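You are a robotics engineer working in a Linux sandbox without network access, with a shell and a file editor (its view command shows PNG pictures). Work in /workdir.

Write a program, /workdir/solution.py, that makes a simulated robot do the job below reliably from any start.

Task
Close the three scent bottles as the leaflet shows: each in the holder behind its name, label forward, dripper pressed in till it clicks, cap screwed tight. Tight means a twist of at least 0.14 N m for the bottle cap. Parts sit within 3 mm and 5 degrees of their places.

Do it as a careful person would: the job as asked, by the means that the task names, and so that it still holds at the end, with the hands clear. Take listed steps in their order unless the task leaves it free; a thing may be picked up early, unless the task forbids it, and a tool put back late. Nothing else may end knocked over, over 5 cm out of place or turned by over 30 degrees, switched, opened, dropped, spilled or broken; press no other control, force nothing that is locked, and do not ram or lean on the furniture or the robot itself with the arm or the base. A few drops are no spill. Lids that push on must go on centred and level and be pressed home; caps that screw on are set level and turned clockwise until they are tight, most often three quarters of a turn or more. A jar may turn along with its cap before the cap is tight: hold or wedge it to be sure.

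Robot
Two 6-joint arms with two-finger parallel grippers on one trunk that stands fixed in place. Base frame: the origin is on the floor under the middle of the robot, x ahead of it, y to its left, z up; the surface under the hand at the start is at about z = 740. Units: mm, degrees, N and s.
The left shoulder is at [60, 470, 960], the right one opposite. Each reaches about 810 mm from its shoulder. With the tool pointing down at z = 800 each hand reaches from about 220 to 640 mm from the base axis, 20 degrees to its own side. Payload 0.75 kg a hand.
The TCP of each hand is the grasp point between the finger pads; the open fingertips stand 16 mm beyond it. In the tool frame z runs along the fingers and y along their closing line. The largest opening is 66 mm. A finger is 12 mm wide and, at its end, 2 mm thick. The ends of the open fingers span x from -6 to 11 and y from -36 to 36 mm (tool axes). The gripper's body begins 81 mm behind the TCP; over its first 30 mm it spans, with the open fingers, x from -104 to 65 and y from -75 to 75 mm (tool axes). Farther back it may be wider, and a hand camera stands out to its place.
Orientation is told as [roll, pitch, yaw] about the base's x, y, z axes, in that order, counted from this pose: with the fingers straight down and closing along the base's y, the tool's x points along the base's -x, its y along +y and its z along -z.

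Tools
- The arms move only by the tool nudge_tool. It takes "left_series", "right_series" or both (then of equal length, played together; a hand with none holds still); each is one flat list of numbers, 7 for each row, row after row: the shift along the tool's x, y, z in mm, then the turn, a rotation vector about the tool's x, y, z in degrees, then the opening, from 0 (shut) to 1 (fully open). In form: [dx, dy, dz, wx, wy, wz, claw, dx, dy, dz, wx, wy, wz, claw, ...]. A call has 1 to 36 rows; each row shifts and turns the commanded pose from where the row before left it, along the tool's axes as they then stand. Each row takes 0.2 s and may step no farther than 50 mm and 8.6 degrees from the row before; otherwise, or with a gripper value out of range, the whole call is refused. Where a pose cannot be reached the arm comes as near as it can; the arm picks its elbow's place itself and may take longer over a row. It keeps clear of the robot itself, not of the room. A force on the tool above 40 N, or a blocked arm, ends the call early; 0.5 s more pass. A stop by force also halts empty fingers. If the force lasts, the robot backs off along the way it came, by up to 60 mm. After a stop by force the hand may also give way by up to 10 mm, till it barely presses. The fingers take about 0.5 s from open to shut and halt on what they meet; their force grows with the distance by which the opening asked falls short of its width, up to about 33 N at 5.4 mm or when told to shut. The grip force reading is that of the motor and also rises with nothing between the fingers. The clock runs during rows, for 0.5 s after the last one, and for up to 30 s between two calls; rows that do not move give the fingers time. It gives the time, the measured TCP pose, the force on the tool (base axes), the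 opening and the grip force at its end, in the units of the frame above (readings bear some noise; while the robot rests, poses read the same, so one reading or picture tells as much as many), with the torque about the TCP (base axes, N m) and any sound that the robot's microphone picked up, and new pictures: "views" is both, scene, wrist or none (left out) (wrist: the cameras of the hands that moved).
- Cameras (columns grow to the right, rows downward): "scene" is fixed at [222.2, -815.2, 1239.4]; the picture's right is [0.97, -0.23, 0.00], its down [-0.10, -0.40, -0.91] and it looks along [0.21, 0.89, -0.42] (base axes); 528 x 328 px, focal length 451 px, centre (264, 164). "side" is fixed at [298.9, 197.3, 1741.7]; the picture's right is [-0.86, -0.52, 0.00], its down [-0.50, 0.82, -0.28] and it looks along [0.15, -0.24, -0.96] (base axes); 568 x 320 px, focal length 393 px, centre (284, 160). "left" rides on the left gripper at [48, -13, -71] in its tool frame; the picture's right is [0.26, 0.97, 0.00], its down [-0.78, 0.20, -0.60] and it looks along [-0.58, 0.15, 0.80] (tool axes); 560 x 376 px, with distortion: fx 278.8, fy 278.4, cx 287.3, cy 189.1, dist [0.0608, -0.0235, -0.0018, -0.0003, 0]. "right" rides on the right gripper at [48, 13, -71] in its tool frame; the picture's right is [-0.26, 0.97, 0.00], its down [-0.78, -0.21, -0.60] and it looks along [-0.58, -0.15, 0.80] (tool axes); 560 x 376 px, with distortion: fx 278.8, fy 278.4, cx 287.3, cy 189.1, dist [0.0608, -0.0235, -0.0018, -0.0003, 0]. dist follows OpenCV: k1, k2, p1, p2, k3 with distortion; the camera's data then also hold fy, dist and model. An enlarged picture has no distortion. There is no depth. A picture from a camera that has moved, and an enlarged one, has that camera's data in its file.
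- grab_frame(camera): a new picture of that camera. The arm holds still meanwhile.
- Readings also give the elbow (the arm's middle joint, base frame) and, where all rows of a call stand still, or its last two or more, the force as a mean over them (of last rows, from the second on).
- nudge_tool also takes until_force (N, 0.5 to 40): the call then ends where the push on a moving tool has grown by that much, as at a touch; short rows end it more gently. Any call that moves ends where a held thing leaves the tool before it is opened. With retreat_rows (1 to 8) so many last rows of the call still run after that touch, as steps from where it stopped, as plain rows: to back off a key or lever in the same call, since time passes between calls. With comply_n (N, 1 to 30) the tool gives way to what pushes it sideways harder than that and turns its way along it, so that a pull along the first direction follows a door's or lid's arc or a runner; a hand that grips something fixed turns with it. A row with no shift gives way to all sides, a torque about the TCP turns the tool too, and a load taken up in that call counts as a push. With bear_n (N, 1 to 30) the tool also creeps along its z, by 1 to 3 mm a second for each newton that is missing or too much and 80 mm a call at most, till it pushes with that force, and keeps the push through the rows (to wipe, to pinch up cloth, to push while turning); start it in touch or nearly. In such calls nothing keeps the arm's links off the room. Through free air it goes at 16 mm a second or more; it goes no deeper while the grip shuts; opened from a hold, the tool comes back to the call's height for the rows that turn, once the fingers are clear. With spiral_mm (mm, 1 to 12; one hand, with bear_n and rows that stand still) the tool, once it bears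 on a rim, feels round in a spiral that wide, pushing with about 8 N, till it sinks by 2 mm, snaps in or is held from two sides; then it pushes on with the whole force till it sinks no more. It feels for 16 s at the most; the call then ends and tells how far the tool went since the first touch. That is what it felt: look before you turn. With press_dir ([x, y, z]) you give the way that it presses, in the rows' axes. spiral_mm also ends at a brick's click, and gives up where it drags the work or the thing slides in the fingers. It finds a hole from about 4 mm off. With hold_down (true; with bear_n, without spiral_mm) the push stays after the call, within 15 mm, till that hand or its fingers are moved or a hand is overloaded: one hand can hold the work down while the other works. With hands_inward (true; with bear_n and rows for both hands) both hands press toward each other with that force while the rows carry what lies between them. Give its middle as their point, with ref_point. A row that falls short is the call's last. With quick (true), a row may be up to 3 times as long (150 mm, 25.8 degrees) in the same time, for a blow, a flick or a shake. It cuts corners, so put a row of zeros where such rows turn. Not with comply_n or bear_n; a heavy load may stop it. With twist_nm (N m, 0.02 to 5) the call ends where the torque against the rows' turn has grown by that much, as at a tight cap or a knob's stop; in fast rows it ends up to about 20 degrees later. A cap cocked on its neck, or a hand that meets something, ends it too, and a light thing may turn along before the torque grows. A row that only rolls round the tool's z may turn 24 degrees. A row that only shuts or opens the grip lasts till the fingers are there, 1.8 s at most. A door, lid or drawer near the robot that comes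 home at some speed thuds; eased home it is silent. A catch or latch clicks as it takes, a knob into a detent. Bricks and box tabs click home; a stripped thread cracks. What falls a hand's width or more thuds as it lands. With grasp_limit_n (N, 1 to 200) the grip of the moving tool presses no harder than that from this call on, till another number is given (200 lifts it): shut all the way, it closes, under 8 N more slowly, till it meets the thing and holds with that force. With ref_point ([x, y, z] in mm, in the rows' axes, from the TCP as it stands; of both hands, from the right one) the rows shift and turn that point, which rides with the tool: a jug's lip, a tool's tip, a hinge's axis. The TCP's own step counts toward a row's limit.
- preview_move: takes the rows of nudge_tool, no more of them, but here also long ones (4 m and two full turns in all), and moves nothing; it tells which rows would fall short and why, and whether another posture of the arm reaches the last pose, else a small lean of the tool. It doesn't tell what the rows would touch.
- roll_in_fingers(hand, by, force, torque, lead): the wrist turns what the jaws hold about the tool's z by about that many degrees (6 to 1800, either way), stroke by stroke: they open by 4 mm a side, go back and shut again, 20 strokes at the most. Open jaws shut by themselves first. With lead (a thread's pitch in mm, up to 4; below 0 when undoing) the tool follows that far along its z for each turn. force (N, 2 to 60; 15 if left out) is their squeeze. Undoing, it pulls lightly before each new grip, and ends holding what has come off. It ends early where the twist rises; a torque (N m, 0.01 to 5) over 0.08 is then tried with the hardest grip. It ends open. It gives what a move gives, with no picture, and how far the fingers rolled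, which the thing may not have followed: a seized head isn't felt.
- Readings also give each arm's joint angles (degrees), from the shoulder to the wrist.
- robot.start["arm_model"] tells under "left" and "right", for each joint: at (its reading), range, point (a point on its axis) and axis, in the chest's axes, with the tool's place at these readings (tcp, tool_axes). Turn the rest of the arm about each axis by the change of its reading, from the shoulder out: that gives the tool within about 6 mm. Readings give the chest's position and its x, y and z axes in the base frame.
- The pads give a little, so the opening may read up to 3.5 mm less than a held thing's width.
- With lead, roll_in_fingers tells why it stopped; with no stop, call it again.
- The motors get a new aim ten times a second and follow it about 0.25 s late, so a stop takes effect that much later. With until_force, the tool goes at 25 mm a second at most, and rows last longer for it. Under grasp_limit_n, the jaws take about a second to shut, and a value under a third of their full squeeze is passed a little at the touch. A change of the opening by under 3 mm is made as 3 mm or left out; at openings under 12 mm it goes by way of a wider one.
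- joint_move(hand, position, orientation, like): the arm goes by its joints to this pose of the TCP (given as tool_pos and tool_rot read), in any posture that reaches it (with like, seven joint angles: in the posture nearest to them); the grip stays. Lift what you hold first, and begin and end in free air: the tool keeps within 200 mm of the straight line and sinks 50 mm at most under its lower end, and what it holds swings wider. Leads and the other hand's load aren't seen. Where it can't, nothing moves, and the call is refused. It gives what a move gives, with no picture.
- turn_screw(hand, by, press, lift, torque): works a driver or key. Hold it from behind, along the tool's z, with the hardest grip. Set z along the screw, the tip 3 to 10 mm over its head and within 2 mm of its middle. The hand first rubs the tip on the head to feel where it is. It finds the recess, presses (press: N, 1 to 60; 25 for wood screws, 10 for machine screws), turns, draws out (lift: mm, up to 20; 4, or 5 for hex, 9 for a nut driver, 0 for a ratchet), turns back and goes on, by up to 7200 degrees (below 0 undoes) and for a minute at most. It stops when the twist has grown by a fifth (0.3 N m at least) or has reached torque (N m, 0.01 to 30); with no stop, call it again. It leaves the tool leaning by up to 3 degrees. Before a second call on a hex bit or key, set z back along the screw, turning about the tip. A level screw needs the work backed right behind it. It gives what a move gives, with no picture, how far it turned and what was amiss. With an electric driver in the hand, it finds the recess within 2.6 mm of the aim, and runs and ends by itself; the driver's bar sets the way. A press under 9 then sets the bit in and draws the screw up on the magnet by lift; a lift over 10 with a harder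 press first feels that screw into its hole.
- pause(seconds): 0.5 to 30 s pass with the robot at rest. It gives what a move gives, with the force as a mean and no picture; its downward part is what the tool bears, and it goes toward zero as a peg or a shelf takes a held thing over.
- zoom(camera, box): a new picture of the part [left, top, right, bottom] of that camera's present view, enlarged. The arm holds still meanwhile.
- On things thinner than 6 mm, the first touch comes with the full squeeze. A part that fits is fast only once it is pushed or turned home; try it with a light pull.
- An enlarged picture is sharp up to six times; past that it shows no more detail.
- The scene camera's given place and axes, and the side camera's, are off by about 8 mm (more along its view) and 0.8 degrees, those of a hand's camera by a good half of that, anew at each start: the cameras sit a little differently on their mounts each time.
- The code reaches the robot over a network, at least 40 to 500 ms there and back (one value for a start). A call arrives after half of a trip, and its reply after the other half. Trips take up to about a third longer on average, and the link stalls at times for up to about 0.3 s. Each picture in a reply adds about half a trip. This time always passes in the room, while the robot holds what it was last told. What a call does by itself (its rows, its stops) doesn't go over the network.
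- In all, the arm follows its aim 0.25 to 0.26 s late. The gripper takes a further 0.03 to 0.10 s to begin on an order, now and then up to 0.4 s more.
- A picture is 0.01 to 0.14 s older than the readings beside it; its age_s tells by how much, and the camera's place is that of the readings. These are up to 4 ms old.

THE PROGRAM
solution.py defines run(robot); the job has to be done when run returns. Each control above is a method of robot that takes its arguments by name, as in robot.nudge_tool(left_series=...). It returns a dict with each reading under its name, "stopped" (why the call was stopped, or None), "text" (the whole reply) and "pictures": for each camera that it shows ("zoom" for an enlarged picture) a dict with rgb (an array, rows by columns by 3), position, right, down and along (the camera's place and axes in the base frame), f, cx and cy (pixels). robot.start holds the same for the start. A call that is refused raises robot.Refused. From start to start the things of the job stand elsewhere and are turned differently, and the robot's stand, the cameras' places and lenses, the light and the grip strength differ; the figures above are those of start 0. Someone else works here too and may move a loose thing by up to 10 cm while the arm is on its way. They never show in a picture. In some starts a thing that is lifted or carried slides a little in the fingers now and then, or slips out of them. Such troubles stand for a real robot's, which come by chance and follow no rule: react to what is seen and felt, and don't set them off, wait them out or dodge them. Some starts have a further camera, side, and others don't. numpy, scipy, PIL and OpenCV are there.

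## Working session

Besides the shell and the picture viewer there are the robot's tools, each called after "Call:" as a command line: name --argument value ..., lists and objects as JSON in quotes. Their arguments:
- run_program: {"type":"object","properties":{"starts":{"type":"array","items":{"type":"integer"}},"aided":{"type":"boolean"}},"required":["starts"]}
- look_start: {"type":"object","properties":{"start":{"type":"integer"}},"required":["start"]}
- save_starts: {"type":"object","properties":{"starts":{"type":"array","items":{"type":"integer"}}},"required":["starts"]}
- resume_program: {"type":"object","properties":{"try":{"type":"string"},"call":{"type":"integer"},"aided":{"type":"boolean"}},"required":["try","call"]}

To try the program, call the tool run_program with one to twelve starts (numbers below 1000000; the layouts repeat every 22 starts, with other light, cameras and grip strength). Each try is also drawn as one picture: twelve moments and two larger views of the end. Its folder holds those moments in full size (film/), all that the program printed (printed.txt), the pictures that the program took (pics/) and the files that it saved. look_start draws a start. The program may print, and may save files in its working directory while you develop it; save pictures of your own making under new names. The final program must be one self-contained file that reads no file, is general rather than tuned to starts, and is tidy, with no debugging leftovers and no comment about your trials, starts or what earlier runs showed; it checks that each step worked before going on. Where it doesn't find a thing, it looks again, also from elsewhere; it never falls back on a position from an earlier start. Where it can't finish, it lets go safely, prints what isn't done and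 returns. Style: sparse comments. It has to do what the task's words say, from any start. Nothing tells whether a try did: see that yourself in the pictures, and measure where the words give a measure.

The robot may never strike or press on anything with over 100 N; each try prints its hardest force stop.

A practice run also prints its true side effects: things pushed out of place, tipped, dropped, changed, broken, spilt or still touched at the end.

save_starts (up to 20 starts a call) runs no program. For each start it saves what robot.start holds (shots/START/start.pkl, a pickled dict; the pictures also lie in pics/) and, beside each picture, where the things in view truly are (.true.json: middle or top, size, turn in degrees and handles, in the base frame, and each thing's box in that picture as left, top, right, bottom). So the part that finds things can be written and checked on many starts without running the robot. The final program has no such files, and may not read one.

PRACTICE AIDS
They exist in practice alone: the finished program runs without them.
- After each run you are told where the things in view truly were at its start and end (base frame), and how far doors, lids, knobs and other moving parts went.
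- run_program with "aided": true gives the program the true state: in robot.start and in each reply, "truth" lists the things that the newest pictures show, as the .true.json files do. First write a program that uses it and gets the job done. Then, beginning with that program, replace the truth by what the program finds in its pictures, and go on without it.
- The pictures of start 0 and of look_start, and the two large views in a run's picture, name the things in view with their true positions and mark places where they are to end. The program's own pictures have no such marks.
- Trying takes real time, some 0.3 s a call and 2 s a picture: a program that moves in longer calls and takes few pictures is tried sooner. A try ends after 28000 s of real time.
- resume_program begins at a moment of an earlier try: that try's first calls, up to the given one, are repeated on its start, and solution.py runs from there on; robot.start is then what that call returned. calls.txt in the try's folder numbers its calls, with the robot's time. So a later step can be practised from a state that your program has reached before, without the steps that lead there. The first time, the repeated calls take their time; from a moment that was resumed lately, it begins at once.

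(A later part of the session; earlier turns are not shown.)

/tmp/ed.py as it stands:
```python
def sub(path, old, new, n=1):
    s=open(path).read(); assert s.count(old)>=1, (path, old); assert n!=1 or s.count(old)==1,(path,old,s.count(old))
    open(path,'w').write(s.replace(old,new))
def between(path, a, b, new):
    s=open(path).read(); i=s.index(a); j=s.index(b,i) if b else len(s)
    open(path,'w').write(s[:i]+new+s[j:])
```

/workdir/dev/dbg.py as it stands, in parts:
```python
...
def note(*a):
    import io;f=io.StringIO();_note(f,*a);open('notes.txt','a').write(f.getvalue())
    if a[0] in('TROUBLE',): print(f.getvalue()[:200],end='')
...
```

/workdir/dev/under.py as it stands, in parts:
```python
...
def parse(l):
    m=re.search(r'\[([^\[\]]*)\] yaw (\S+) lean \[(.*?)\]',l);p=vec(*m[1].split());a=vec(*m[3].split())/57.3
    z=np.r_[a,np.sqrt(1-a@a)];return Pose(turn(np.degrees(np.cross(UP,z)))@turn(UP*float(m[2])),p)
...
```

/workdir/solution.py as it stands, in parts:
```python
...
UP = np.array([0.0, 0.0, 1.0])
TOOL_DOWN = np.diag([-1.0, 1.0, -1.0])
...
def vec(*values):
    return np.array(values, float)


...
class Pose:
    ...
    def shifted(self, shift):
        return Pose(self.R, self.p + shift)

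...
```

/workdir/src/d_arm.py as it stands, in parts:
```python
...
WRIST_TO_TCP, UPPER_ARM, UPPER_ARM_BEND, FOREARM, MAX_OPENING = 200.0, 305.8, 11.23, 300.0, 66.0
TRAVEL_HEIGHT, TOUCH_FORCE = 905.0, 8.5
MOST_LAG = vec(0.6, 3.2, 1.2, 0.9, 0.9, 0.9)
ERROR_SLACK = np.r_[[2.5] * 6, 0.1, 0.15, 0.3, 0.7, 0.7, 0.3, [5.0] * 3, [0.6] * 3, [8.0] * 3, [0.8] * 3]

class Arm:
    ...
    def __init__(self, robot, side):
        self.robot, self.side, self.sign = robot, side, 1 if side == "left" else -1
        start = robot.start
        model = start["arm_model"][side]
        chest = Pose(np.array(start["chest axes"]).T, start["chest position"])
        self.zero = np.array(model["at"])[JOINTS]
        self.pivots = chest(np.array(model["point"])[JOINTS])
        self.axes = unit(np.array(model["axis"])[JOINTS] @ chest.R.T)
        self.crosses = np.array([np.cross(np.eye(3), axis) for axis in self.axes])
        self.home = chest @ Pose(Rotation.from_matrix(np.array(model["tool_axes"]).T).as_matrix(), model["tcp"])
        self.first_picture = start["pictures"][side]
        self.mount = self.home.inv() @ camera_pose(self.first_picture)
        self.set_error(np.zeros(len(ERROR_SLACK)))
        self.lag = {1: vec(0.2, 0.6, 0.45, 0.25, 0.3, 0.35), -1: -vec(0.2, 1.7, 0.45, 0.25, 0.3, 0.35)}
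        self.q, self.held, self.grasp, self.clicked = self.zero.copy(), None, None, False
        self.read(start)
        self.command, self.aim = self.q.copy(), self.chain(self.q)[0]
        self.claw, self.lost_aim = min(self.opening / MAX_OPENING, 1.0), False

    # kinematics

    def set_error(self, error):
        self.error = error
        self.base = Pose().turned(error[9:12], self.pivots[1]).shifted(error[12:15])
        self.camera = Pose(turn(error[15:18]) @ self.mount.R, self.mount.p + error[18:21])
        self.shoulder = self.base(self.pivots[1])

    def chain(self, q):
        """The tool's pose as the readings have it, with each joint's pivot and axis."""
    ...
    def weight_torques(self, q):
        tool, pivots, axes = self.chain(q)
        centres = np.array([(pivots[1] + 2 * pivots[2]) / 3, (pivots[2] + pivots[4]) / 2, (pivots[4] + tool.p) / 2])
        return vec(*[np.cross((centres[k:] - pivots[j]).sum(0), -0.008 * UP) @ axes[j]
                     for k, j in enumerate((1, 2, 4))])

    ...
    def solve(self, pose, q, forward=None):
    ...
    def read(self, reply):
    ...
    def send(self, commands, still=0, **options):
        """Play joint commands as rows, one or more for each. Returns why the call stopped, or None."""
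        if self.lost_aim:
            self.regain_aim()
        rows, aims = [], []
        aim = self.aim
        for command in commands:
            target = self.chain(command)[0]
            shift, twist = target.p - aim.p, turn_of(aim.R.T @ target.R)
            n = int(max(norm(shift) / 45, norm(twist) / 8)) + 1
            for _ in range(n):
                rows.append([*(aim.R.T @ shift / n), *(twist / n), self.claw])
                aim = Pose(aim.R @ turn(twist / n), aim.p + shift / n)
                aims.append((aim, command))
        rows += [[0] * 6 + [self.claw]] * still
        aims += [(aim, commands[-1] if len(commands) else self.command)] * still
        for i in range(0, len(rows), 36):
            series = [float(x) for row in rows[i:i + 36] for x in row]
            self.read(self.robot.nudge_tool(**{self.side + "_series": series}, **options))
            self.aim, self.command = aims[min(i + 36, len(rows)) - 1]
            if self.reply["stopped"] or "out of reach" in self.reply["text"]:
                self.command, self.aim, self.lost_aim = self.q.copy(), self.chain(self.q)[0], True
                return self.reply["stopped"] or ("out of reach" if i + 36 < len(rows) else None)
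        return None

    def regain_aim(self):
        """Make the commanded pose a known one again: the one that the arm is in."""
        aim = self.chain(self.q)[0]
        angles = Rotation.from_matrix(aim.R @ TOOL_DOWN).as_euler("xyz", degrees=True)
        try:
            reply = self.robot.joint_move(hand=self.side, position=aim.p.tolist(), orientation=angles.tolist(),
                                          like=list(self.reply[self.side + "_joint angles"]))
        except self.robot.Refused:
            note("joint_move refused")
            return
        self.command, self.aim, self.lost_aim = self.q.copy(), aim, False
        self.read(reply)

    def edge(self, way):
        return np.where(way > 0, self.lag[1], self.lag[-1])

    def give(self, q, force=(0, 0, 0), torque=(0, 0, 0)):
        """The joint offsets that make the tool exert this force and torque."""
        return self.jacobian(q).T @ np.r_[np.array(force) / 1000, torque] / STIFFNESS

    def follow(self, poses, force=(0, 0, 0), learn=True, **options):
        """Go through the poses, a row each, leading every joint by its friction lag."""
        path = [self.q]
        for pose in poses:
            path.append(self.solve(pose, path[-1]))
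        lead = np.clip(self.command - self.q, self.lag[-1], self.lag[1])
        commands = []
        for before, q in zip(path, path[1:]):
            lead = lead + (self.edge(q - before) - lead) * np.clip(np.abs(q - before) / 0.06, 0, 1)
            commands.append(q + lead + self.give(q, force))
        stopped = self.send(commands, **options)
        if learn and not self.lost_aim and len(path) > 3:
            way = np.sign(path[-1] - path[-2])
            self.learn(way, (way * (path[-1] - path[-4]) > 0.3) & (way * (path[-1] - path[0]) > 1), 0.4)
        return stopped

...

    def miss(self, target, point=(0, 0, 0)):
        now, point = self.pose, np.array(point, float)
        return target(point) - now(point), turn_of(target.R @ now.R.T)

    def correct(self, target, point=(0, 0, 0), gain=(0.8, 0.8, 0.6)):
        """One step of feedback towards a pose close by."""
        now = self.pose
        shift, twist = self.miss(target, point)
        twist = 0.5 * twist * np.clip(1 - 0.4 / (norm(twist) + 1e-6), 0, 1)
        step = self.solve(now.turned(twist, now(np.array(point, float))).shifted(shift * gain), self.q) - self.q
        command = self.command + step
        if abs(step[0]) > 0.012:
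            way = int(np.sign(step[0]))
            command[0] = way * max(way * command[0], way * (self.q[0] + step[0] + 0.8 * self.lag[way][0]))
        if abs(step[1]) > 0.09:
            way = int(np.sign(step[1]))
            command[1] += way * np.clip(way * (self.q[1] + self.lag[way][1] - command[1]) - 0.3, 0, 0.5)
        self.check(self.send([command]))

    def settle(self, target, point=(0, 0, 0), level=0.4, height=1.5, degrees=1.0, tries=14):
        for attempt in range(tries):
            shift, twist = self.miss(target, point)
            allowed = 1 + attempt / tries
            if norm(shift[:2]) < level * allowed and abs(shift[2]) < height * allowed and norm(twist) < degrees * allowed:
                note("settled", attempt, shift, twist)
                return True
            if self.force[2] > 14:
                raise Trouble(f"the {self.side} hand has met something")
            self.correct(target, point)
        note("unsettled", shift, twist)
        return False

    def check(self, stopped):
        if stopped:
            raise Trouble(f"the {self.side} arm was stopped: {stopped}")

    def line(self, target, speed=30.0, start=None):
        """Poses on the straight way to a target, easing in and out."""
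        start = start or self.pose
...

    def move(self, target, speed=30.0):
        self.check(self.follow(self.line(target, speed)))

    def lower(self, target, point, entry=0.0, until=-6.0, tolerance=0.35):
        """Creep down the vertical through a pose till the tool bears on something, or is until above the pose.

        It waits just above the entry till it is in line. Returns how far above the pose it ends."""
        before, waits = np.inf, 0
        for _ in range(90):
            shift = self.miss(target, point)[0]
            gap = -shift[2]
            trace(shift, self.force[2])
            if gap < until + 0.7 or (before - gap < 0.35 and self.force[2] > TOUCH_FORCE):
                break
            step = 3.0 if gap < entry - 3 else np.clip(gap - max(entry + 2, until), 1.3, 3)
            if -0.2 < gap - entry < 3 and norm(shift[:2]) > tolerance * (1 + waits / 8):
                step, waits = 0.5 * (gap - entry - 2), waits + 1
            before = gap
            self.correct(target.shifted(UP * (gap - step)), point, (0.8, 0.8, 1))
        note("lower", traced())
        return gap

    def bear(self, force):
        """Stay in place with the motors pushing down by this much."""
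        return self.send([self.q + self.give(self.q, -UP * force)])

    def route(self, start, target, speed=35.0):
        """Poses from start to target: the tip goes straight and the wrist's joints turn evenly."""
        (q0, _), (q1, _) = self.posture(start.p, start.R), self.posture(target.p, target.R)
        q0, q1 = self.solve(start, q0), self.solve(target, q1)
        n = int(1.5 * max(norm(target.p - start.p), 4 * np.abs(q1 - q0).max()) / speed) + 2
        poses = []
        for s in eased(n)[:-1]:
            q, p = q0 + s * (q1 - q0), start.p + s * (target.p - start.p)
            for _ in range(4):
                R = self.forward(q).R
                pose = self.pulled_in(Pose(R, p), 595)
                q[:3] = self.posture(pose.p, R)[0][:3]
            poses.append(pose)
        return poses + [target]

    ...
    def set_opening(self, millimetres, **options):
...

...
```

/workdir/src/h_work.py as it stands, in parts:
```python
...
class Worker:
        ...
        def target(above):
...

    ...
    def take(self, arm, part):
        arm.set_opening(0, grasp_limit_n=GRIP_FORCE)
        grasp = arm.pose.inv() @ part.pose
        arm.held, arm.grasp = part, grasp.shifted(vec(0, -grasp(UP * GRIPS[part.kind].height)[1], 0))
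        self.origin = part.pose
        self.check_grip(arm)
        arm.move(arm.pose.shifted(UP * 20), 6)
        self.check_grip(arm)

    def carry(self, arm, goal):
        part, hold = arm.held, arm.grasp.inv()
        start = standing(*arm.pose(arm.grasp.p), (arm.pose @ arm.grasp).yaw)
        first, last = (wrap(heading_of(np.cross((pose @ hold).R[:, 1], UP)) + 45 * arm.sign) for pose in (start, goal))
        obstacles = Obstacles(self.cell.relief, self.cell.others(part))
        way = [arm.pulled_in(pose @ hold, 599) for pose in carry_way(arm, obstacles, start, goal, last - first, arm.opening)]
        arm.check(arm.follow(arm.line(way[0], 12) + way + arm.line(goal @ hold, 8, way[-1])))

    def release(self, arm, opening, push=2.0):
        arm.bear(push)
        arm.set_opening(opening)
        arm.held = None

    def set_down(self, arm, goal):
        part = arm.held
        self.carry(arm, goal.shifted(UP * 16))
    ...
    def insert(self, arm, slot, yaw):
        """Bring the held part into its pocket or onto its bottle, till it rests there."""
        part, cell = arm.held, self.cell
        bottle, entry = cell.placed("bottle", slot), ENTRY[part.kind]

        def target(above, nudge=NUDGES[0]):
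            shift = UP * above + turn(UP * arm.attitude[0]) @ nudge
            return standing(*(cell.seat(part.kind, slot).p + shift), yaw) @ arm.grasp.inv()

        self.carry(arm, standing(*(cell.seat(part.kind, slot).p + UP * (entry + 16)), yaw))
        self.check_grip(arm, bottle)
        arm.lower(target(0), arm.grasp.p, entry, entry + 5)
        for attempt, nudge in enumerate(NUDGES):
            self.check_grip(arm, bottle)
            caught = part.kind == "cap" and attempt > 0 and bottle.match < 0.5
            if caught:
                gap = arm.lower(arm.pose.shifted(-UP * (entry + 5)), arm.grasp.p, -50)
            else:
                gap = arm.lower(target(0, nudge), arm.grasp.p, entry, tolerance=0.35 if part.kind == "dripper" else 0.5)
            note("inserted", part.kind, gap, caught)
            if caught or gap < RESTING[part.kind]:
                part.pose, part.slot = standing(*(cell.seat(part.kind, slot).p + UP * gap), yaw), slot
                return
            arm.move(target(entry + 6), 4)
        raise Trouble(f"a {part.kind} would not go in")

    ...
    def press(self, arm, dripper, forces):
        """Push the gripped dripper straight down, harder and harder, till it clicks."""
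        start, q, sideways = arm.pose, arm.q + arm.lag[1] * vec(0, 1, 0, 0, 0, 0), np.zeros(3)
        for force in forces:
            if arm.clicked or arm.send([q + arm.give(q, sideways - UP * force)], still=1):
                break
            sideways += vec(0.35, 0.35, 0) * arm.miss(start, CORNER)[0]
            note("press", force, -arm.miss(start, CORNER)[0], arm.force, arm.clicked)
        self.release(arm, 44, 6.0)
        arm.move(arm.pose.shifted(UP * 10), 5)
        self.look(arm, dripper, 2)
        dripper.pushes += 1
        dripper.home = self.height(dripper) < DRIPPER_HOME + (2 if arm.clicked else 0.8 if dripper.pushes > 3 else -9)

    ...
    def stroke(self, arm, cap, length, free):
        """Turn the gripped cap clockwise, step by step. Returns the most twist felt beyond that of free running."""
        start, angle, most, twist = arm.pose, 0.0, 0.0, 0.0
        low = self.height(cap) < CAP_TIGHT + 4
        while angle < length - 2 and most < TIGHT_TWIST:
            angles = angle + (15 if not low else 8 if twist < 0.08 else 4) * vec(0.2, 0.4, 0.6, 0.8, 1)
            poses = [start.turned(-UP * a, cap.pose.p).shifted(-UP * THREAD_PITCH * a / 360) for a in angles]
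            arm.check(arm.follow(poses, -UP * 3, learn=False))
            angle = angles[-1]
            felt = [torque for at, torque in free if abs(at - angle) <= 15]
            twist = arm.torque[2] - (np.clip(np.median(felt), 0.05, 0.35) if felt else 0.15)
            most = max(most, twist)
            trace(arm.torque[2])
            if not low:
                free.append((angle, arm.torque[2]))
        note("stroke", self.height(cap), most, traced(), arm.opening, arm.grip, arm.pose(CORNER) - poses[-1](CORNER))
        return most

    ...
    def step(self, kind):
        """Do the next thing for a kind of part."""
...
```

```bash
cd /workdir && cat dev/lag0.py dev/lag2.py dev/sag.py dev/ed.py dev/res.py dev/r1.py; ls dev; ls runs | tail -30
```

```text
exec(open('/workdir/dev/lib.py').read())
import glob,re
D=[]
for run in sorted(sum([glob.glob(f'/workdir/runs/{r}_start*') for r in ('020','021','022')],[])):
    rec=pickle.load(open(run+'/log.pkl','rb'))['rec']
    st=sorted(glob.glob(run+'/state*.pkl'))
    if not st: continue
    w=restore(Stub(),st[0])
    for arm in w.cell.arms:
        aim=arm.home;seg=0;s=arm.side
        for i,(n,kw,r,p) in enumerate(rec):
            if s+'_tool_pos' not in r: continue
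            q0=arm.q.copy();arm.read(r)
            if n=='joint_move' and kw['hand']==s: aim=Pose(Rotation.from_euler('xyz',kw['orientation'],degrees=True).as_matrix()@TOOL_DOWN,kw["position"]);seg=1;off=arm.q-arm.solve(aim,arm.q,lambda q:arm.chain(q)[0])
            if n=='nudge_tool' and kw.get(s+'_series') and aim is not None:
                rows=np.array(kw[s+'_series']).reshape(-1,7);A=[aim]
                for x in rows: aim=Pose(aim.R@turn(x[3:6]),aim.p+aim.R@x[:3]);A.append(aim)
                if r['stopped'] or 'out of reach' in r['text']: aim=None;continue
                if len(rows)<4: continue
                try: c=[arm.solve(a,arm.q,lambda q:arm.chain(q)[0]) for a in (A[0],A[-4],A[-1])]
                except Trouble: continue
                held=19.6<arm.opening<21.5 and arm.grip>20
                D.append(np.r_[int(run[-2:]),arm.sign,held,arm.weight_torques(arm.q),c[2]-arm.q,c[2]-c[1],c[2]-c[0],arm.q-q0,arm.give(arm.q,UP*1.0),arm.grip>20,i,len(rows),seg,off if seg else np.zeros(6)])
np.save('/tmp/lag.npy',np.array(D));print(len(D))
import numpy as np
np.set_printoptions(precision=2,suppress=True,linewidth=200)
D=np.load('/tmp/lag.npy');run,sign,held=D[:,:3].T;T=D[:,3:6];lag,last,tot,dq,give=[D[:,6+6*k:12+6*k] for k in range(5)];grip=D[:,36];seg=D[:,39];off=D[:,40:46]
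for j,t in ((1,0),(2,1),(4,2),(0,0),(3,0),(5,0)):
 for sg in (0,1):
  for way in (-1,1):
    m=(way*last[:,j]>0.15)&(way*tot[:,j]>1)&(way*dq[:,j]>0.5)&((grip==0)|(held==1))&(seg==sg)
    A=np.c_[np.ones(m.sum()),T[m,t],held[m]*give[m,j],off[m,j]];x=np.linalg.lstsq(A,lag[m,j],rcond=None)[0];r=lag[m,j]-A@x
    keys=np.unique(run[m]*sign[m]);per=[r[run[m]*sign[m]==k].mean() for k in keys]
    print('joint',j,'seg',sg,'way',way,m.sum(),int(held[m].sum()),'coef',x,'mean',lag[m,j].mean().round(2),'T',np.percentile(T[m,t],[5,50,95]),'res',r.std().round(2),'between',np.std(per).round(2),'off',off[m,j].mean().round(2),off[m,j].std().round(2))
exec(open('/workdir/dev/lib.py').read())
import glob,re
for run in sorted(sum([glob.glob(f'/workdir/runs/{r}_start*') for r in sys.argv[1:]],[])):
    L=open(run+'/notes.txt').read().split('\n');out=[];g=[]
    for l in L[:-1]:
        n=int(re.search(r'#(\d+)',l)[1])
        if 'CHECKPOINT' in l: w=restore(Stub(),f'{run}/state{n}.pkl')
        if '] MOVE' in l: g=[];kind=l.split()[3];side=re.search('left|right',l)[0];slot=l.split()[-1];goal=vec(*re.findall(r'\[([^\[\]]*)\] yaw',l)[1].split())
        if '] grip' in l:
            g.append(vec(*re.search(r'\[([^\[\]]*)\] yaw',l)[1].split()))
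            if len(g)==3: out.append(f"{kind[0]}{side[0]}:{g[1][2]-g[0][2]-20:.0f}/{g[2][2]-goal[2]-16-(ENTRY[kind] if slot!='None' else 0):.0f}({w.cell.arms[side=='right'].lag[-1][1]:.1f})")
    print(run[-2:],*out)
def sub(path, old, new, n=1):
    s=open(path).read(); assert s.count(old)>=1, (path, old); assert n!=1 or s.count(old)==1,(path,old,s.count(old))
    open(path,'w').write(s.replace(old,new))
def between(path, a, b, new):
    s=open(path).read(); i=s.index(a); j=s.index(b,i) if b else len(s)
    open(path,'w').write(s[:i]+new+s[j:])
def run(robot):
    robot=Tap(robot);w=restore(robot,STATE)
    for a in w.cell.arms: a.__dict__.setdefault('clicked',False)
    try: BODY(w)
    except Exception: print(traceback.format_exc()[-900:])
    print('end',CLOCK);save(kept=KEPT)
STATE='/workdir/runs/018_start44/state305.pkl'
def BODY(w):
    for i in range(5):
        if w.missing('dripper'): w.step('dripper')
an6.py
an7.py
base0.py
build.py
cal1.py
cal2.py
col0.py
core.py
cover.py
dbg.py
det0.py
det1.py
drop0.py
ed.py
fall0.py
fing0.py
fing1.py
fing2.py
fit0.py
fit1.py
full.py
grip1.py
grip2.py
gripset.pkl
gripset.py
hand0.py
hand1.py
hold0.py
kin0.py
lag0.py
lag1.py
lag2.py
lib.py
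m.png
m2.png
mont.py
n.sh
plan0.py
pnp.pkl
pnp0.py
r1.py
rec.py
rel.py
res.py
sag.py
seat1.py
shapefit.py
slip.py
stat.py
t1.py
t2.py
t3.py
t4.py
t5.py
t6.py
t7.py
t8.py
t9.py
under.py
vis0.py
x1.py
020_start46
020_start47
020_start48
020_start49
020_start50
020_start51
020_start52
020_start53
020_start54
020_start55
021_start66
021_start67
021_start68
021_start69
021_start70
021_start71
021_start72
021_start73
021_start74
021_start75
021_start76
021_start77
022_start88
022_start89
022_start90
022_start91
022_start92
022_start93
022_start94
022_start95
```

```bash
cd /workdir && cat dev/lib.py dev/stat.py dev/fall0.py dev/drop0.py; cat runs/022_start94/notes.txt | cut -c1-220 | tail -40
```

```text
import sys,pickle,time
sys.path.insert(0,'/workdir/dev')
exec(open('/workdir/dev/core.py').read()); exec(open('/workdir/dev/dbg.py').read())
from mont import mont
def show(ims,cols,scale=1,out='/tmp/m.png'): cv2.imwrite(out,mont([i[...,::-1] for i in ims],cols,scale))
class Stub: pass
def load(s,run='017'):
    L=pickle.load(open(f'/workdir/runs/{run}_start{s}/log.pkl','rb'))
    c=restore(Stub(),f'/workdir/runs/{run}_start{s}/state81.pkl')
    c.holder.shape=holder_shape(c.order);vs=[undump(d) for d in L['views']]
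    for v in vs: v.arm=c.arms[v.side=='right']
    import os
    if os.path.exists(f'/workdir/runs/{run}_start{s}/recal.pkl'):
        E,R,p=pickle.load(open(f'/workdir/runs/{run}_start{s}/recal.pkl','rb'));c.holder.pose=Pose(R,p)
        for a,e in zip(c.arms,E): a.set_error(e)
        for v in vs:
            t=v.arm.forward(v.q);v.pose=t@v.arm.camera;v.screens=[t(x) for x in finger_parts(v.opening)]
    T={(t['name'],tuple(np.round(np.array(t['centre'])/8))):t for t in L['truth']}
    return c,vs,L,list(T.values())
import sys,glob,re,numpy as np
for run in sorted(glob.glob(f'/workdir/runs/{sys.argv[1]}_start*')):
    L=open(run+'/notes.txt').read().split('\n');ev=[];prev=''
    tight=[];press=[]
    for i,l in enumerate(L):
        m=re.match(r'\[(\d+)s #(\d+)\] +(\S+)(.*)',l)
        if not m: continue
        n,k,r=m[2],m[3],m[4]
        if k=='grip':
            s=np.array(re.search(r'slid \[(.*?)\]',r)[1].split(),float);mt=float(re.search(r'slid \[.*?\] (\S+)',r)[1])
            if prev=='grip' and np.linalg.norm(s)>2 or mt<0.68: ev.append(f'#{n} slid {r.split()[0]} {s.round(1)} m{mt}')
            prev='grip'
        if k=='look': prev='look'
        if k=='inserted':
            g=float(r.split()[1])
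            if g>3.4: ev.append(f'#{n} {r.strip()}')
        if k=='TEXT' and 'heard: snap' not in r: ev.append(f'#{n} '+r[12:90])
        if k in('TROUBLE','astride','unsettled','joint_move'): ev.append(f'#{n} {k}{r[:50]}')
        if k=='press' and r.endswith('True'): press.append(r.split()[0])
        if k=='stroke' and float(r.split()[1])>0.17: tight.append(f'{float(r.split()[0]):.1f}:{r.split()[1]}')
    print(run[-7:],'moves',sum(' MOVE ' in l for l in L),'press',*press,'tight',*tight);print('    ','; '.join(ev))
exec(open('/workdir/dev/lib.py').read())
ims=[]
for s in (88,89,90,91,92,93,95):
    L=pickle.load(open(f'/workdir/runs/022_start{s}/log.pkl','rb'))
    for d in L['kept'][-1]:
        t=d['truth']
        if sys.argv[1] in t['name'] and t['tilt'] in (73,79,88,89,90,142,180):
            v=undump(d);c=vec(*t['centre']);u=v.project(c);r=int((70 if 'scent' in t['name'] else 28)*v.focal[0]/v.depth(c))
            im=cv2.getRectSubPix(np.ascontiguousarray(v.rgb),(2*r,2*r),tuple(u));im=cv2.resize(im,(190,190),interpolation=cv2.INTER_AREA)
            cv2.putText(im,f"{s} t{t['tilt']} y{t['yaw']:.0f}",(3,14),0,0.45,(255,255,0),1);ims.append(im)
show(ims,8)
def _run(robot):
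    cell=Cell(robot);w=Worker(cell);cell.find_holder();cell.calibrate();cell.survey()
    only_bottles=RNG.random()<0.3
    def drop_all(kind):
        DROPS[kind]=9
        for i in range(3):
            try:
                loose=[p for p in cell.parts if p.kind==kind and p.slot is None]
                if not loose: break
                slot=i
                if kind=='bottle': part=loose[0];slot=cell.order.index(part.scent) if part.scent is not None else i
                else: part=loose[0]
                move=Planner(cell,kind).plan(part,slot)
                w.reach(move.arm,part,move.heading,move.tilt,GRIPS[kind]);w.take(move.arm,part)
                if move.slot is None: w.set_down(move.arm,move.goal)
                else: w.insert(move.arm,slot,move.goal.yaw)
            except Trouble as t:
                note('T',t);w.let_go();cell.parts.remove(part)
    if only_bottles: drop_all('bottle')
    else:
        for i in range(12):
            if w.missing('bottle'):
                try:
                    if cell.relief is None: cell.survey()
                    w.step('bottle')
                except Trouble: w.let_go();cell.relief=None
        drop_all('dripper');drop_all('cap')
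    checkpoint(w)
    S=cell.look_round(SURVEY_VIEWS)+cell.look_round(FURTHER_VIEWS);keep(S)
    T={}
    for n,kw,r,p in REC[-60:]:
        for t in r.get('truth') or []: T[t['name'],tuple(np.round(np.array(t['centre'])/6))]=t
    close=[]
    for t in T.values():
        if t['name'] in('dripper','bottle cap') or t['name'].endswith('scent bottle'):
            note('END',t)
            if t['tilt']>5 and 250<t['centre'][0]<700 and t['centre'][2]>700:
                arm=cell.arms[int(t['centre'][1]<-50)]
                for heading in (0,-90):
                    try:
                        c=vec(*t['centre']);cell.travel(arm,cell.aimed(arm,c,heading*arm.sign,15,880,(20,0,16)));arm.set_opening(66)
                        r=65 if 'scent' in t['name'] else 28
                        close.append({**dump(arm.snap(c+box(*[(-r,r)]*3))),'truth':t})
                    except Trouble as e: note(e)
    KEPT.append(close)
[990s #557] seat dripper [537.1   44.12 827.35] yaw 0.00 lean [0. 0.] 0.75 0.0
[990s #557] seat dripper [539.35 -99.23 827.31] yaw 0.00 lean [0. 0.] 0.89 0.0
[990s #557] dripper [370. -87.]0.87 [439. -67.]0.89 [ 304. -138.]0.91 [696. 419.]0.26! [631. 406.]0.38! [ 708. -201.]0.33! [ 606. -344.]0.31!
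[990s #557] cap [ 483. -248.]0.99 [ 617. -161.]1.00 [ 563. -208.]1.00 [617. 186.]0.00! [648. 170.]0.00!
[1047s #584] seat bottle [535.96 -27.11 747.81] yaw 0.70 lean [0. 0.] 0.34 0.43
[1047s #584] bottle [ 531. -392.]0.11! [649. 205.]0.20! [606. 186.]0.18!
[1047s #584] seat dripper [535.84  43.74 832.73] yaw 0.00 lean [0. 0.] 0.3 0.0
[1047s #584] seat dripper [539.04 -99.34 827.46] yaw 0.00 lean [0. 0.] 0.72 0.0
[1047s #584] dripper [370. -87.]0.73 [439. -67.]0.77 [ 304. -138.]0.85 [692. 416.]0.25! [ 607. -343.]0.35! [ 707. -198.]0.33! [633. 399.]0.34!
[1047s #584] cap [ 483. -247.]1.00 [ 617. -161.]1.00 [ 563. -208.]1.00 [ 721. -199.]0.00! [ 543. -469.]0.17! [ 663. -308.]0.10! [647. 172.]0.00!
[1084s #603] seat bottle [539.55 -28.04 747.18] yaw 0.70 lean [0. 0.] 0.18 0.24
[1084s #603] bottle [608. 190.]0.18! [ 531. -391.]0.14! [653. 199.]0.20! [613. 216.]0.17!
[1084s #603] seat dripper [536.91  44.09 827.3 ] yaw 0.00 lean [0. 0.] 0.8 0.0
[1084s #603] seat dripper [538.4  -99.37 827.81] yaw 0.00 lean [0. 0.] 0.78 0.0
[1084s #603] dripper [369. -87.]0.89 [439. -67.]0.88 [ 304. -138.]0.89 [695. 419.]0.24! [640. 402.]0.34! [ 708. -201.]0.35! [ 606. -344.]0.28!
[1084s #603] cap [ 483. -248.]0.99 [ 617. -162.]1.00 [ 563. -208.]1.00 [615. 192.]0.00! [648. 173.]0.00!
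[1142s #630] seat bottle [537.6  -26.56 749.04] yaw 0.70 lean [0. 0.] 0.24 0.36
[1142s #630] bottle [647. 201.]0.25! [ 533. -389.]0.20! [603. 187.]0.16!
[1142s #630] seat dripper [537.29  44.06 826.79] yaw 0.00 lean [0. 0.] 0.77 0.0
[1142s #630] seat dripper [539.3  -99.36 827.48] yaw 0.00 lean [0. 0.] 0.83 0.0
[1142s #630] dripper [370. -87.]0.77 [439. -67.]0.82 [ 303. -138.]0.86 [695. 417.]0.29! [627. 401.]0.31! [ 708. -201.]0.34! [ 606. -344.]0.35!
[1142s #630] cap [ 483. -248.]1.00 [ 617. -161.]1.00 [ 563. -208.]1.00 [ 731. -197.]0.11! [ 664. -312.]0.09! [656. 168.]0.00! [619. 220.]0.19!
[1179s #649] seat bottle [539.28 -27.78 750.18] yaw 0.70 lean [0. 0.] 0.19 0.21
[1179s #649] bottle [608. 190.]0.20! [ 532. -392.]0.10! [653. 199.]0.21!
[1179s #649] seat dripper [536.69  44.31 827.34] yaw 0.00 lean [0. 0.] 0.79 0.0
[1179s #649] seat dripper [539.31 -99.22 827.17] yaw 0.00 lean [0. 0.] 0.95 0.0
[1179s #649] dripper [369. -87.]0.86 [439. -67.]0.87 [ 304. -138.]0.89 [696. 419.]0.23! [629. 406.]0.39! [ 708. -201.]0.34! [ 605. -344.]0.35!
[1179s #649] cap [ 483. -248.]0.99 [ 617. -162.]1.00 [ 563. -208.]1.00 [612. 181.]0.16! [647. 172.]0.00!
[1236s #676] seat bottle [537.9  -26.56 750.49] yaw 0.70 lean [0. 0.] 0.32 0.35
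[1236s #676] bottle [ 532. -390.]0.12! [648. 205.]0.23! [605. 186.]0.20!
[1236s #676] seat dripper [536.7   43.97 827.44] yaw 0.00 lean [0. 0.] 0.53 0.0
[1236s #676] seat dripper [539.45 -99.36 827.25] yaw 0.00 lean [0. 0.] 0.8 0.0
[1236s #676] dripper [369. -86.]0.79 [439. -67.]0.82 [ 304. -138.]0.87 [695. 417.]0.24! [ 606. -344.]0.34! [ 707. -198.]0.34! [629. 404.]0.42!
[1236s #676] cap [ 483. -248.]1.00 [ 617. -161.]1.00 [ 563. -208.]1.00 [ 730. -197.]0.12! [ 662. -308.]0.10! [646. 171.]0.01! [ 657. -286.]0.00!
[1273s #695] seat bottle [539.47 -28.12 750.74] yaw 0.70 lean [0. 0.] 0.19 0.22
[1273s #695] bottle [604. 189.]0.20! [ 531. -389.]0.18! [653. 200.]0.27!
[1273s #695] seat dripper [537.02  44.19 827.22] yaw 0.00 lean [0. 0.] 0.81 0.0
[1273s #695] seat dripper [539.36 -99.22 827.04] yaw 0.00 lean [0. 0.] 1.0 0.0
[1273s #695] dripper [369. -87.]0.91 [439. -67.]0.87 [ 304. -138.]0.90 [696. 419.]0.22! [633. 400.]0.23! [ 708. -201.]0.32! [ 605. -343.]0.33!
[1273s #695] cap [ 483. -248.]0.99 [ 617. -161.]1.00 [ 563. -208.]1.00 [611. 181.]0.21! [647. 170.]0.03!
```

```bash
cd /workdir && ls /tmp/lag.npy && python3 dev/lag2.py; grep -h "END\|DROPPED" runs/022_start*/notes.txt | python3 -c "
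import sys,re,ast
for l in sys.stdin:
    if 'DROPPED' in l: print(l.strip()[:100]); continue
    t=ast.literal_eval(l[l.index('{'):])
    if t['tilt']>5 or (t['name'] in('dripper','bottle cap')): print('   ',t['name'],t['centre'],t['tilt'],t['yaw'])
" | awk '!s[$0]++' | head -120
```

```text
/tmp/lag.npy
joint 1 seg 0 way -1 596 58 coef [ 0.56 -0.3   1.32  0.  ] mean -1.37 T [2.99 6.34 9.42] res 0.55 between 0.25 off 0.0 0.0
joint 1 seg 0 way 1 855 33 coef [ 1.59 -0.13  0.14  0.  ] mean 0.48 T [6.7  8.88 9.61] res 0.31 between 0.2 off 0.0 0.0
joint 1 seg 1 way -1 388 17 coef [-0.16 -0.34  2.58  0.98] mean -2.28 T [3.02 7.88 9.67] res 0.46 between 0.22 off 0.29 0.1
joint 1 seg 1 way 1 644 19 coef [ 0.35 -0.07  1.13 -0.13] mean -0.31 T [6.58 9.08 9.69] res 0.22 between 0.1 off 0.29 0.09
joint 2 seg 0 way -1 796 113 coef [-3.37  0.82  0.19  0.  ] mean -0.38 T [3.41 3.66 3.91] res 0.6 between 0.25 off 0.0 0.0
joint 2 seg 0 way 1 585 8 coef [ 0.67 -0.11 -0.87  0.  ] mean 0.28 T [3.08 3.56 3.82] res 0.51 between 0.2 off 0.0 0.0
joint 2 seg 1 way -1 645 45 coef [-0.36 -0.14 -1.25 -0.16] mean -0.84 T [3.33 3.68 3.94] res 0.43 between 0.21 off -0.01 0.09
joint 2 seg 1 way 1 383 6 coef [ 0.55 -0.18 -2.09  0.12] mean -0.07 T [2.72 3.55 3.82] res 0.42 between 0.21 off -0.01 0.1
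joint 4 seg 0 way -1 699 7 coef [-0.2  -0.49  0.12  0.  ] mean -0.26 T [-0.06  0.08  0.4 ] res 0.4 between 0.16 off 0.0 0.0
joint 4 seg 0 way 1 808 111 coef [ 0.2  -0.77  0.11  0.  ] mean 0.1 T [-0.09  0.11  0.39] res 0.44 between 0.17 off 0.0 0.0
joint 4 seg 1 way -1 459 5 coef [-0.18 -0.56 -0.54 -0.03] mean -0.23 T [-0.15  0.08  0.41] res 0.29 between 0.14 off 0.09 0.12
joint 4 seg 1 way 1 747 58 coef [ 0.27 -0.37  0.56 -0.08] mean 0.2 T [-0.1   0.15  0.39] res 0.31 between 0.14 off 0.09 0.11
joint 0 seg 0 way -1 637 21 coef [ 0.31 -0.06  0.    0.  ] mean -0.08 T [2.99 6.38 9.65] res 0.23 between 0.14 off 0.0 0.0
joint 0 seg 0 way 1 519 4 coef [ 0.23 -0.    0.    0.  ] mean 0.19 T [5.48 8.18 9.43] res 0.18 between 0.07 off 0.0 0.0
joint 0 seg 1 way -1 487 7 coef [-0.18  0.    0.    0.98] mean -0.17 T [3.03 9.09 9.65] res 0.13 between 0.07 off -0.0 0.03
joint 0 seg 1 way 1 263 9 coef [ 0.3  -0.02  0.   -0.39] mean 0.15 T [6.29 9.37 9.67] res 0.11 between 0.08 off 0.0 0.03
joint 3 seg 0 way -1 797 36 coef [-0.57  0.04 -0.07  0.  ] mean -0.25 T [3.07 8.05 9.46] res 0.53 between 0.33 off 0.0 0.0
joint 3 seg 0 way 1 714 45 coef [-0.45  0.08  1.13  0.  ] mean 0.12 T [3.09 8.53 9.7 ] res 0.53 between 0.36 off 0.0 0.0
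joint 3 seg 1 way -1 591 21 coef [-0.03 -0.02  0.72  0.01] mean -0.22 T [3.09 8.78 9.6 ] res 0.25 between 0.1 off -0.04 0.14
joint 3 seg 1 way 1 719 31 coef [0.   0.03 0.65 0.  ] mean 0.25 T [3.1  9.09 9.69] res 0.24 between 0.1 off -0.01 0.11
joint 5 seg 0 way -1 824 70 coef [   0.27   -0.07 -478.7     0.  ] mean -0.23 T [3.31 8.53 9.69] res 0.43 between 0.2 off 0.0 0.0
joint 5 seg 0 way 1 730 47 coef [   0.97   -0.09 -634.68    0.  ] mean 0.32 T [3.03 8.38 9.47] res 0.4 between 0.2 off 0.0 0.0
joint 5 seg 1 way -1 766 36 coef [  -0.02   -0.02 -359.11   -0.04] mean -0.19 T [3.09 9.08 9.69] res 0.28 between 0.12 off 0.01 0.1
joint 5 seg 1 way 1 652 35 coef [ 0.19  0.01 59.34 -0.06] mean 0.24 T [3.08 8.73 9.6 ] res 0.28 between 0.1 off 0.01 0.11
[505s #376] DROPPED dripper 34 38 [538.    35.17 889.63]
[550s #400] DROPPED dripper 37 38 [537.48 -33.33 880.6 ]
[582s #421] DROPPED dripper 14 32 [402.46 -30.28 860.4 ]
[615s #444] DROPPED cap 16 41 [ 550.1  -214.74  863.5 ]
[656s #467] DROPPED cap 33 39 [528.85 -47.24 883.29]
[688s #488] DROPPED cap 10 35 [ 506.57 -285.39  847.65]
    dripper [360.0, -36.0, 751.0] 142 -80.0
    bottle cap [387.0, -124.0, 755.0] 88 -74.0
    dripper [324.0, -150.0, 752.0] 0 61.0
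    bottle cap [459.0, -213.0, 755.0] 180 107.0
    dripper [692.0, -94.0, 750.0] 73 -159.0
    bottle cap [508.0, -283.0, 755.0] 0 104.0
    bottle cap [508.0, -282.0, 776.0] 0 104.0
    bottle cap [508.0, -281.0, 820.0] 0 104.0
    bottle cap [489.0, -254.0, 755.0] 88 43.0
[550s #348] DROPPED dripper 30 34 [538.63 -59.88 877.63]
[586s #369] DROPPED dripper 13 28 [ 422.51 -138.56  859.38]
[629s #393] DROPPED dripper 9 41 [ 405.5 -330.7  841. ]
[670s #416] DROPPED cap 35 38 [539.75 -61.45 881.3 ]
[712s #438] DROPPED cap 38 41 [ 540.2  -131.78  884.14]
[745s #459] DROPPED cap 11 46 [ 552.8  -374.91  852.74]
    dripper [414.0, -125.0, 750.0] 73 47.0
    bottle cap [456.0, -24.0, 755.0] 0 142.0
    dripper [428.0, -427.0, 750.0] 73 -13.0
    bottle cap [609.0, -72.0, 755.0] 88 159.0
    dripper [405.0, -320.0, 750.0] 73 54.0
    bottle cap [555.0, -372.0, 755.0] 0 124.0
    bottle cap [555.0, -372.0, 775.0] 0 124.0
    bottle cap [553.0, -372.0, 827.0] 1 124.0
    bottle cap [501.0, -371.0, 755.0] 180 50.0
[156s #123] DROPPED bottle 2 26 [346.24  64.56 777.26]
[201s #158] DROPPED bottle 28 29 [543.82 -32.61 814.59]
[234s #183] DROPPED bottle 16 21 [540.95  47.64 811.18]
    rosemary scent bottle [264.0, 44.0, 760.0] 90 -66.0
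    dripper [388.0, -30.0, 752.0] 0 106.0
    bottle cap [461.0, -262.0, 755.0] 0 77.0
    dripper [383.0, -57.0, 750.0] 73 78.0
    bottle cap [538.0, -215.0, 755.0] 0 94.0
    dripper [440.0, -208.0, 752.0] 0 -171.0
    bottle cap [609.0, -241.0, 755.0] 0 75.0
    spearmint scent bottle [643.0, 42.0, 768.0] 90 -122.0
    spearmint scent bottle [646.0, 58.0, 760.0] 90 -127.0
[166s #122] DROPPED bottle 8 30 [604.46 170.1  793.17]
[209s #155] DROPPED bottle 14 23 [359.22 117.89 764.28]
[247s #189] DROPPED bottle 4 19 [433.21  76.36 787.55]
    eucalyptus scent bottle [668.0, 132.0, 760.0] 90 125.0
    dripper [383.0, -17.0, 752.0] 0 106.0
    bottle cap [571.0, -266.0, 755.0] 0 86.0
    dripper [428.0, -104.0, 752.0] 0 116.0
    bottle cap [524.0, -257.0, 755.0] 0 87.0
    dripper [420.0, -163.0, 752.0] 0 53.0
    bottle cap [598.0, -187.0, 755.0] 0 122.0
    spearmint scent bottle [338.0, 35.0, 760.0] 90 2.0
[524s #371] DROPPED dripper 18 32 [ 468.54 -128.2   874.01]
[562s #392] DROPPED dripper 31 32 [547.43 -81.41 879.82]
[599s #418] DROPPED dripper 18 31 [440.65 -80.95 861.26]
[632s #441] DROPPED cap 17 46 [ 544.71 -322.27  863.32]
[665s #464] DROPPED cap 6 32 [ 619.77 -206.62  802.53]
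[707s #490] DROPPED cap 24 33 [ 571.63 -207.01  872.02]
    dripper [252.0, -62.0, 750.0] 73 -119.0
    bottle cap [560.0, -222.0, 755.0] 180 105.0
    dripper [463.0, -269.0, 751.0] 142 155.0
    bottle cap [309.0, -374.0, 755.0] 89 79.0
    dripper [328.0, 134.0, 752.0] 180 26.0
    bottle cap [602.0, -307.0, 755.0] 0 80.0
    bottle cap [601.0, -307.0, 775.0] 0 80.0
    bottle cap [590.0, -271.0, 885.0] 1 88.0
    bottle cap [722.0, -374.0, 762.0] 71 68.0
    bottle cap [711.0, -415.0, 755.0] 88 -108.0
[542s #352] DROPPED dripper 3 41 [ 348.31 -117.3   761.33]
[602s #387] DROPPED dripper 21 32 [465.78 -57.54 879.1 ]
[646s #413] DROPPED dripper 24 26 [536.14 -99.23 883.86]
[684s #434] DROPPED cap 16 36 [ 481.75 -150.79  790.81]
[727s #458] DROPPED cap 34 36 [539.46 -31.11 889.57]
[764s #479] DROPPED cap 19 35 [ 479.1  -259.43  872.69]
    dripper [423.0, -45.0, 750.0] 73 69.0
    bottle cap [468.0, -279.0, 755.0] 0 138.0
    dripper [706.0, -175.0, 750.0] 79 -63.0
    bottle cap [592.0, 56.0, 755.0] 0 42.0
    dripper [335.0, -109.0, 750.0] 73 -129.0
    bottle cap [408.0, -185.0, 755.0] 90 99.0
    bottle cap [469.0, -280.0, 777.0] 0 138.0
    bottle cap [470.0, -280.0, 881.0] 1 138.0
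    bottle cap [459.0, -199.0, 761.0] 124 -128.0
    bottle cap [458.0, -220.0, 755.0] 88 179.0
[691s #433] DROPPED dripper 38 41 [541.28  36.59 877.52]
[737s #458] DROPPED dripper 32 48 [491.59 -70.63 865.11]
[791s #495] DROPPED dripper 17 27 [470.37 -57.79 864.15]
[836s #521] DROPPED cap 34 36 [541.62  38.91 892.23]
[878s #546] DROPPED cap 31 35 [543.43 -36.93 890.64]
[914s #567] DROPPED cap 21 34 [ 419.15 -131.19  883.97]
    dripper [379.0, -12.0, 750.0] 73 -71.0
    bottle cap [362.0, -141.0, 755.0] 0 82.0
    dripper [385.0, -116.0, 750.0] 73 -5.0
    bottle cap [597.0, -64.0, 755.0] 89 29.0
    dripper [594.0, -4.0, 750.0] 73 -168.0
    bottle cap [631.0, -76.0, 755.0] 89 93.0
    bottle cap [364.0, -140.0, 755.0] 0 83.0
    dripper [380.0, -114.0, 750.0] 73 126.0
    bottle cap [365.0, -138.0, 779.0] 1 83.0
    bottle cap [370.0, -139.0, 886.0] 1 84.0
    bottle cap [496.0, -282.0, 771.0] 123 24.0
    dripper [421.0, -64.0, 750.0] 73 -104.0
    bottle cap [490.0, -274.0, 755.0] 180 13.0
    dripper [362.0, -80.0, 750.0] 73 -116.0
```

```bash
cd /workdir && mkdir -p bak/v022 && cp src/*.py bak/v022/ && cat > /tmp/e1.py <<'EOF'
exec(open('/workdir/dev/ed.py').read())
A='/workdir/src/d_arm.py'
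sub(A,'''MOST_LAG = vec(0.6, 3.2, 1.2, 0.9, 0.9, 0.9)
''','''
# How far a joint's command lies from the joint while it turns backwards, and forwards; refined as the arm moves.
LAGS = vec((-0.17, -3.0, -0.84, -0.24, -0.23, -0.22), (0.17, -0.3, -0.07, 0.24, 0.2, 0.22))
LAG_SPREAD = vec(0.12, 1.0, 0.35, 0.2, 0.2, 0.2)
''')
between(A,'        self.lag = {1:','    # kinematics','''        self.lags = LAGS.copy()
        self.q, self.held, self.grasp, self.clicked = self.zero.copy(), None, None, False
        self.read(start)
        self.command, self.aim = self.q.copy(), self.chain(self.q)[0]
        self.claw, self.lost_aim = min(self.opening / MAX_OPENING, 1.0), True

''')
between(A,'    def regain_aim(self):','    def give(self','''    def regain_aim(self):
        """Make the commanded pose a known one again: one that holds the arm where it is."""
        command = self.q + self.band(self.q).mean(0)
        aim = self.chain(command)[0]
        angles = Rotation.from_matrix(aim.R @ TOOL_DOWN).as_euler("xyz", degrees=True)
        try:
            reply = self.robot.joint_move(hand=self.side, position=aim.p.tolist(), orientation=angles.tolist(),
                                          like=list(self.reply[self.side + "_joint angles"]))
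        except self.robot.Refused:
            note("joint_move refused")
            return
        self.command, self.aim, self.lost_aim = command, aim, False
        self.read(reply)

    def band(self, q):
        """The lowest and highest commands, counted from the joints, at which friction holds them still."""
        load = 1.5 if self.held and self.held.kind == "bottle" else 0.0
        return self.lags * vec(1, self.weight_torques(q)[0] / 9, 1, 1, 1, 1) + self.give(q, UP * load)

''')
between(A,'        path = [self.q]\n        for pose in poses:','    def miss(self','''        if self.lost_aim:
            self.regain_aim()
        path = [self.q]
        for pose in poses:
            path.append(self.solve(pose, path[-1]))
        lead, commands = self.command - self.q, []
        for before, q in zip(path, path[1:]):
            low, high = self.band(q)
            lead = np.clip(lead, low, high)
            lead += (np.where(q > before, high, low) - lead) * np.clip(np.abs(q - before) / 0.06, 0, 1)
            commands.append(q + lead + self.give(q, force))
        stopped = self.send(commands, **options)
        if learn and not self.lost_aim and len(path) > 3:
            way = vec(-1, 1)[:, None]
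            moved = (way * (path[-1] - path[-4]) > 0.15) & (way * (self.q - path[0]) > 1)
            lags = self.lags + 0.25 * moved * (self.command - self.q - self.band(self.q))
            self.lags = np.clip(lags, LAGS - LAG_SPREAD, LAGS + LAG_SPREAD)
        return stopped

''')
between(A,'        command = self.command + step\n','    def settle(','''        way = np.sign(step)
        command = self.command + step
        slack = way * (self.q + np.choose(step > 0, self.band(self.q)) - command)
        if abs(step[0]) > 0.012:
            command[0] += way[0] * max(slack[0] + abs(step[0]) - 0.035, 0)
        if abs(step[1]) > 0.09:
            command[1] += way[1] * np.clip(slack[1] - 0.3, 0, 0.7)
        self.check(self.send([command]))

''')
sub(A,'''        now = self.pose
        shift, twist = self.miss(target, point)
        twist = 0.5''','''        if self.lost_aim:
            self.regain_aim()
        now = self.pose
        shift, twist = self.miss(target, point)
        twist = 0.5''')
sub(A,'''    def lower(self, target''','''    def lift(self, target, speed=8.0):
        """Move up to a pose, and on till the arm no longer hangs below it."""
        self.move(target, speed)
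        for _ in range(6):
            if self.miss(target)[0][2] < 3.5:
                break
            note("short", self.miss(target)[0])
            self.correct(target, gain=(0.5, 0.5, 1))

    def lower(self, target''')
between(A,'    def bear(self, force):','    def route(','''    def relax(self, push):
        """Stay in place with the motors pushing down by this much."""
        return self.send([self.q + self.band(self.q).mean(0) + self.give(self.q, -UP * push)])

''')
H='/workdir/src/h_work.py'
sub(H,'''        arm.bear(push)
        arm.set_opening(opening)
        arm.held = None
''','''        arm.held = None
        arm.relax(push)
        arm.set_opening(opening)
''')
sub(H,'arm.q + arm.lag[1] * vec(0, 1, 0, 0, 0, 0)','arm.q + arm.band(arm.q)[1] * vec(0, 1, 1, 0, 0, 0)')
sub(H,'arm.move(arm.pose.shifted(UP * 20), 6)','arm.lift(arm.pose.shifted(UP * 20), 6)')
sub(H,'''        arm.check(arm.follow(arm.line(way[0], 12) + way + arm.line(goal @ hold, 8, way[-1])))
''','''        arm.lift(way[0], 12)
        arm.check(arm.follow(way + arm.line(goal @ hold, 8, way[-1])))
''')
sub(H,'arm.move(target(entry + 6), 4)','arm.lift(target(entry + 6), 4)')
sub(H,'arm.move(arm.pose.shifted(UP * 10), 5)','arm.lift(arm.pose.shifted(UP * 10), 5)')
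sub(H,'arm.follow(poses, -UP * 3, learn=False)','arm.follow(poses, -UP * 4, learn=False)')
EOF
python3 /tmp/e1.py && python3 dev/build.py dbg.py full.py && python3 -c "import ast;ast.parse(open('solution.py').read())"; grep -n "lag\b\|\.edge\|bear" src/*.py
```

```text
src/d_arm.py:183:        """Go through the poses, a row each, leading every joint by its friction lag."""
src/d_arm.py:261:        """Creep down the vertical through a pose till the tool bears on something, or is until above the pose.
```

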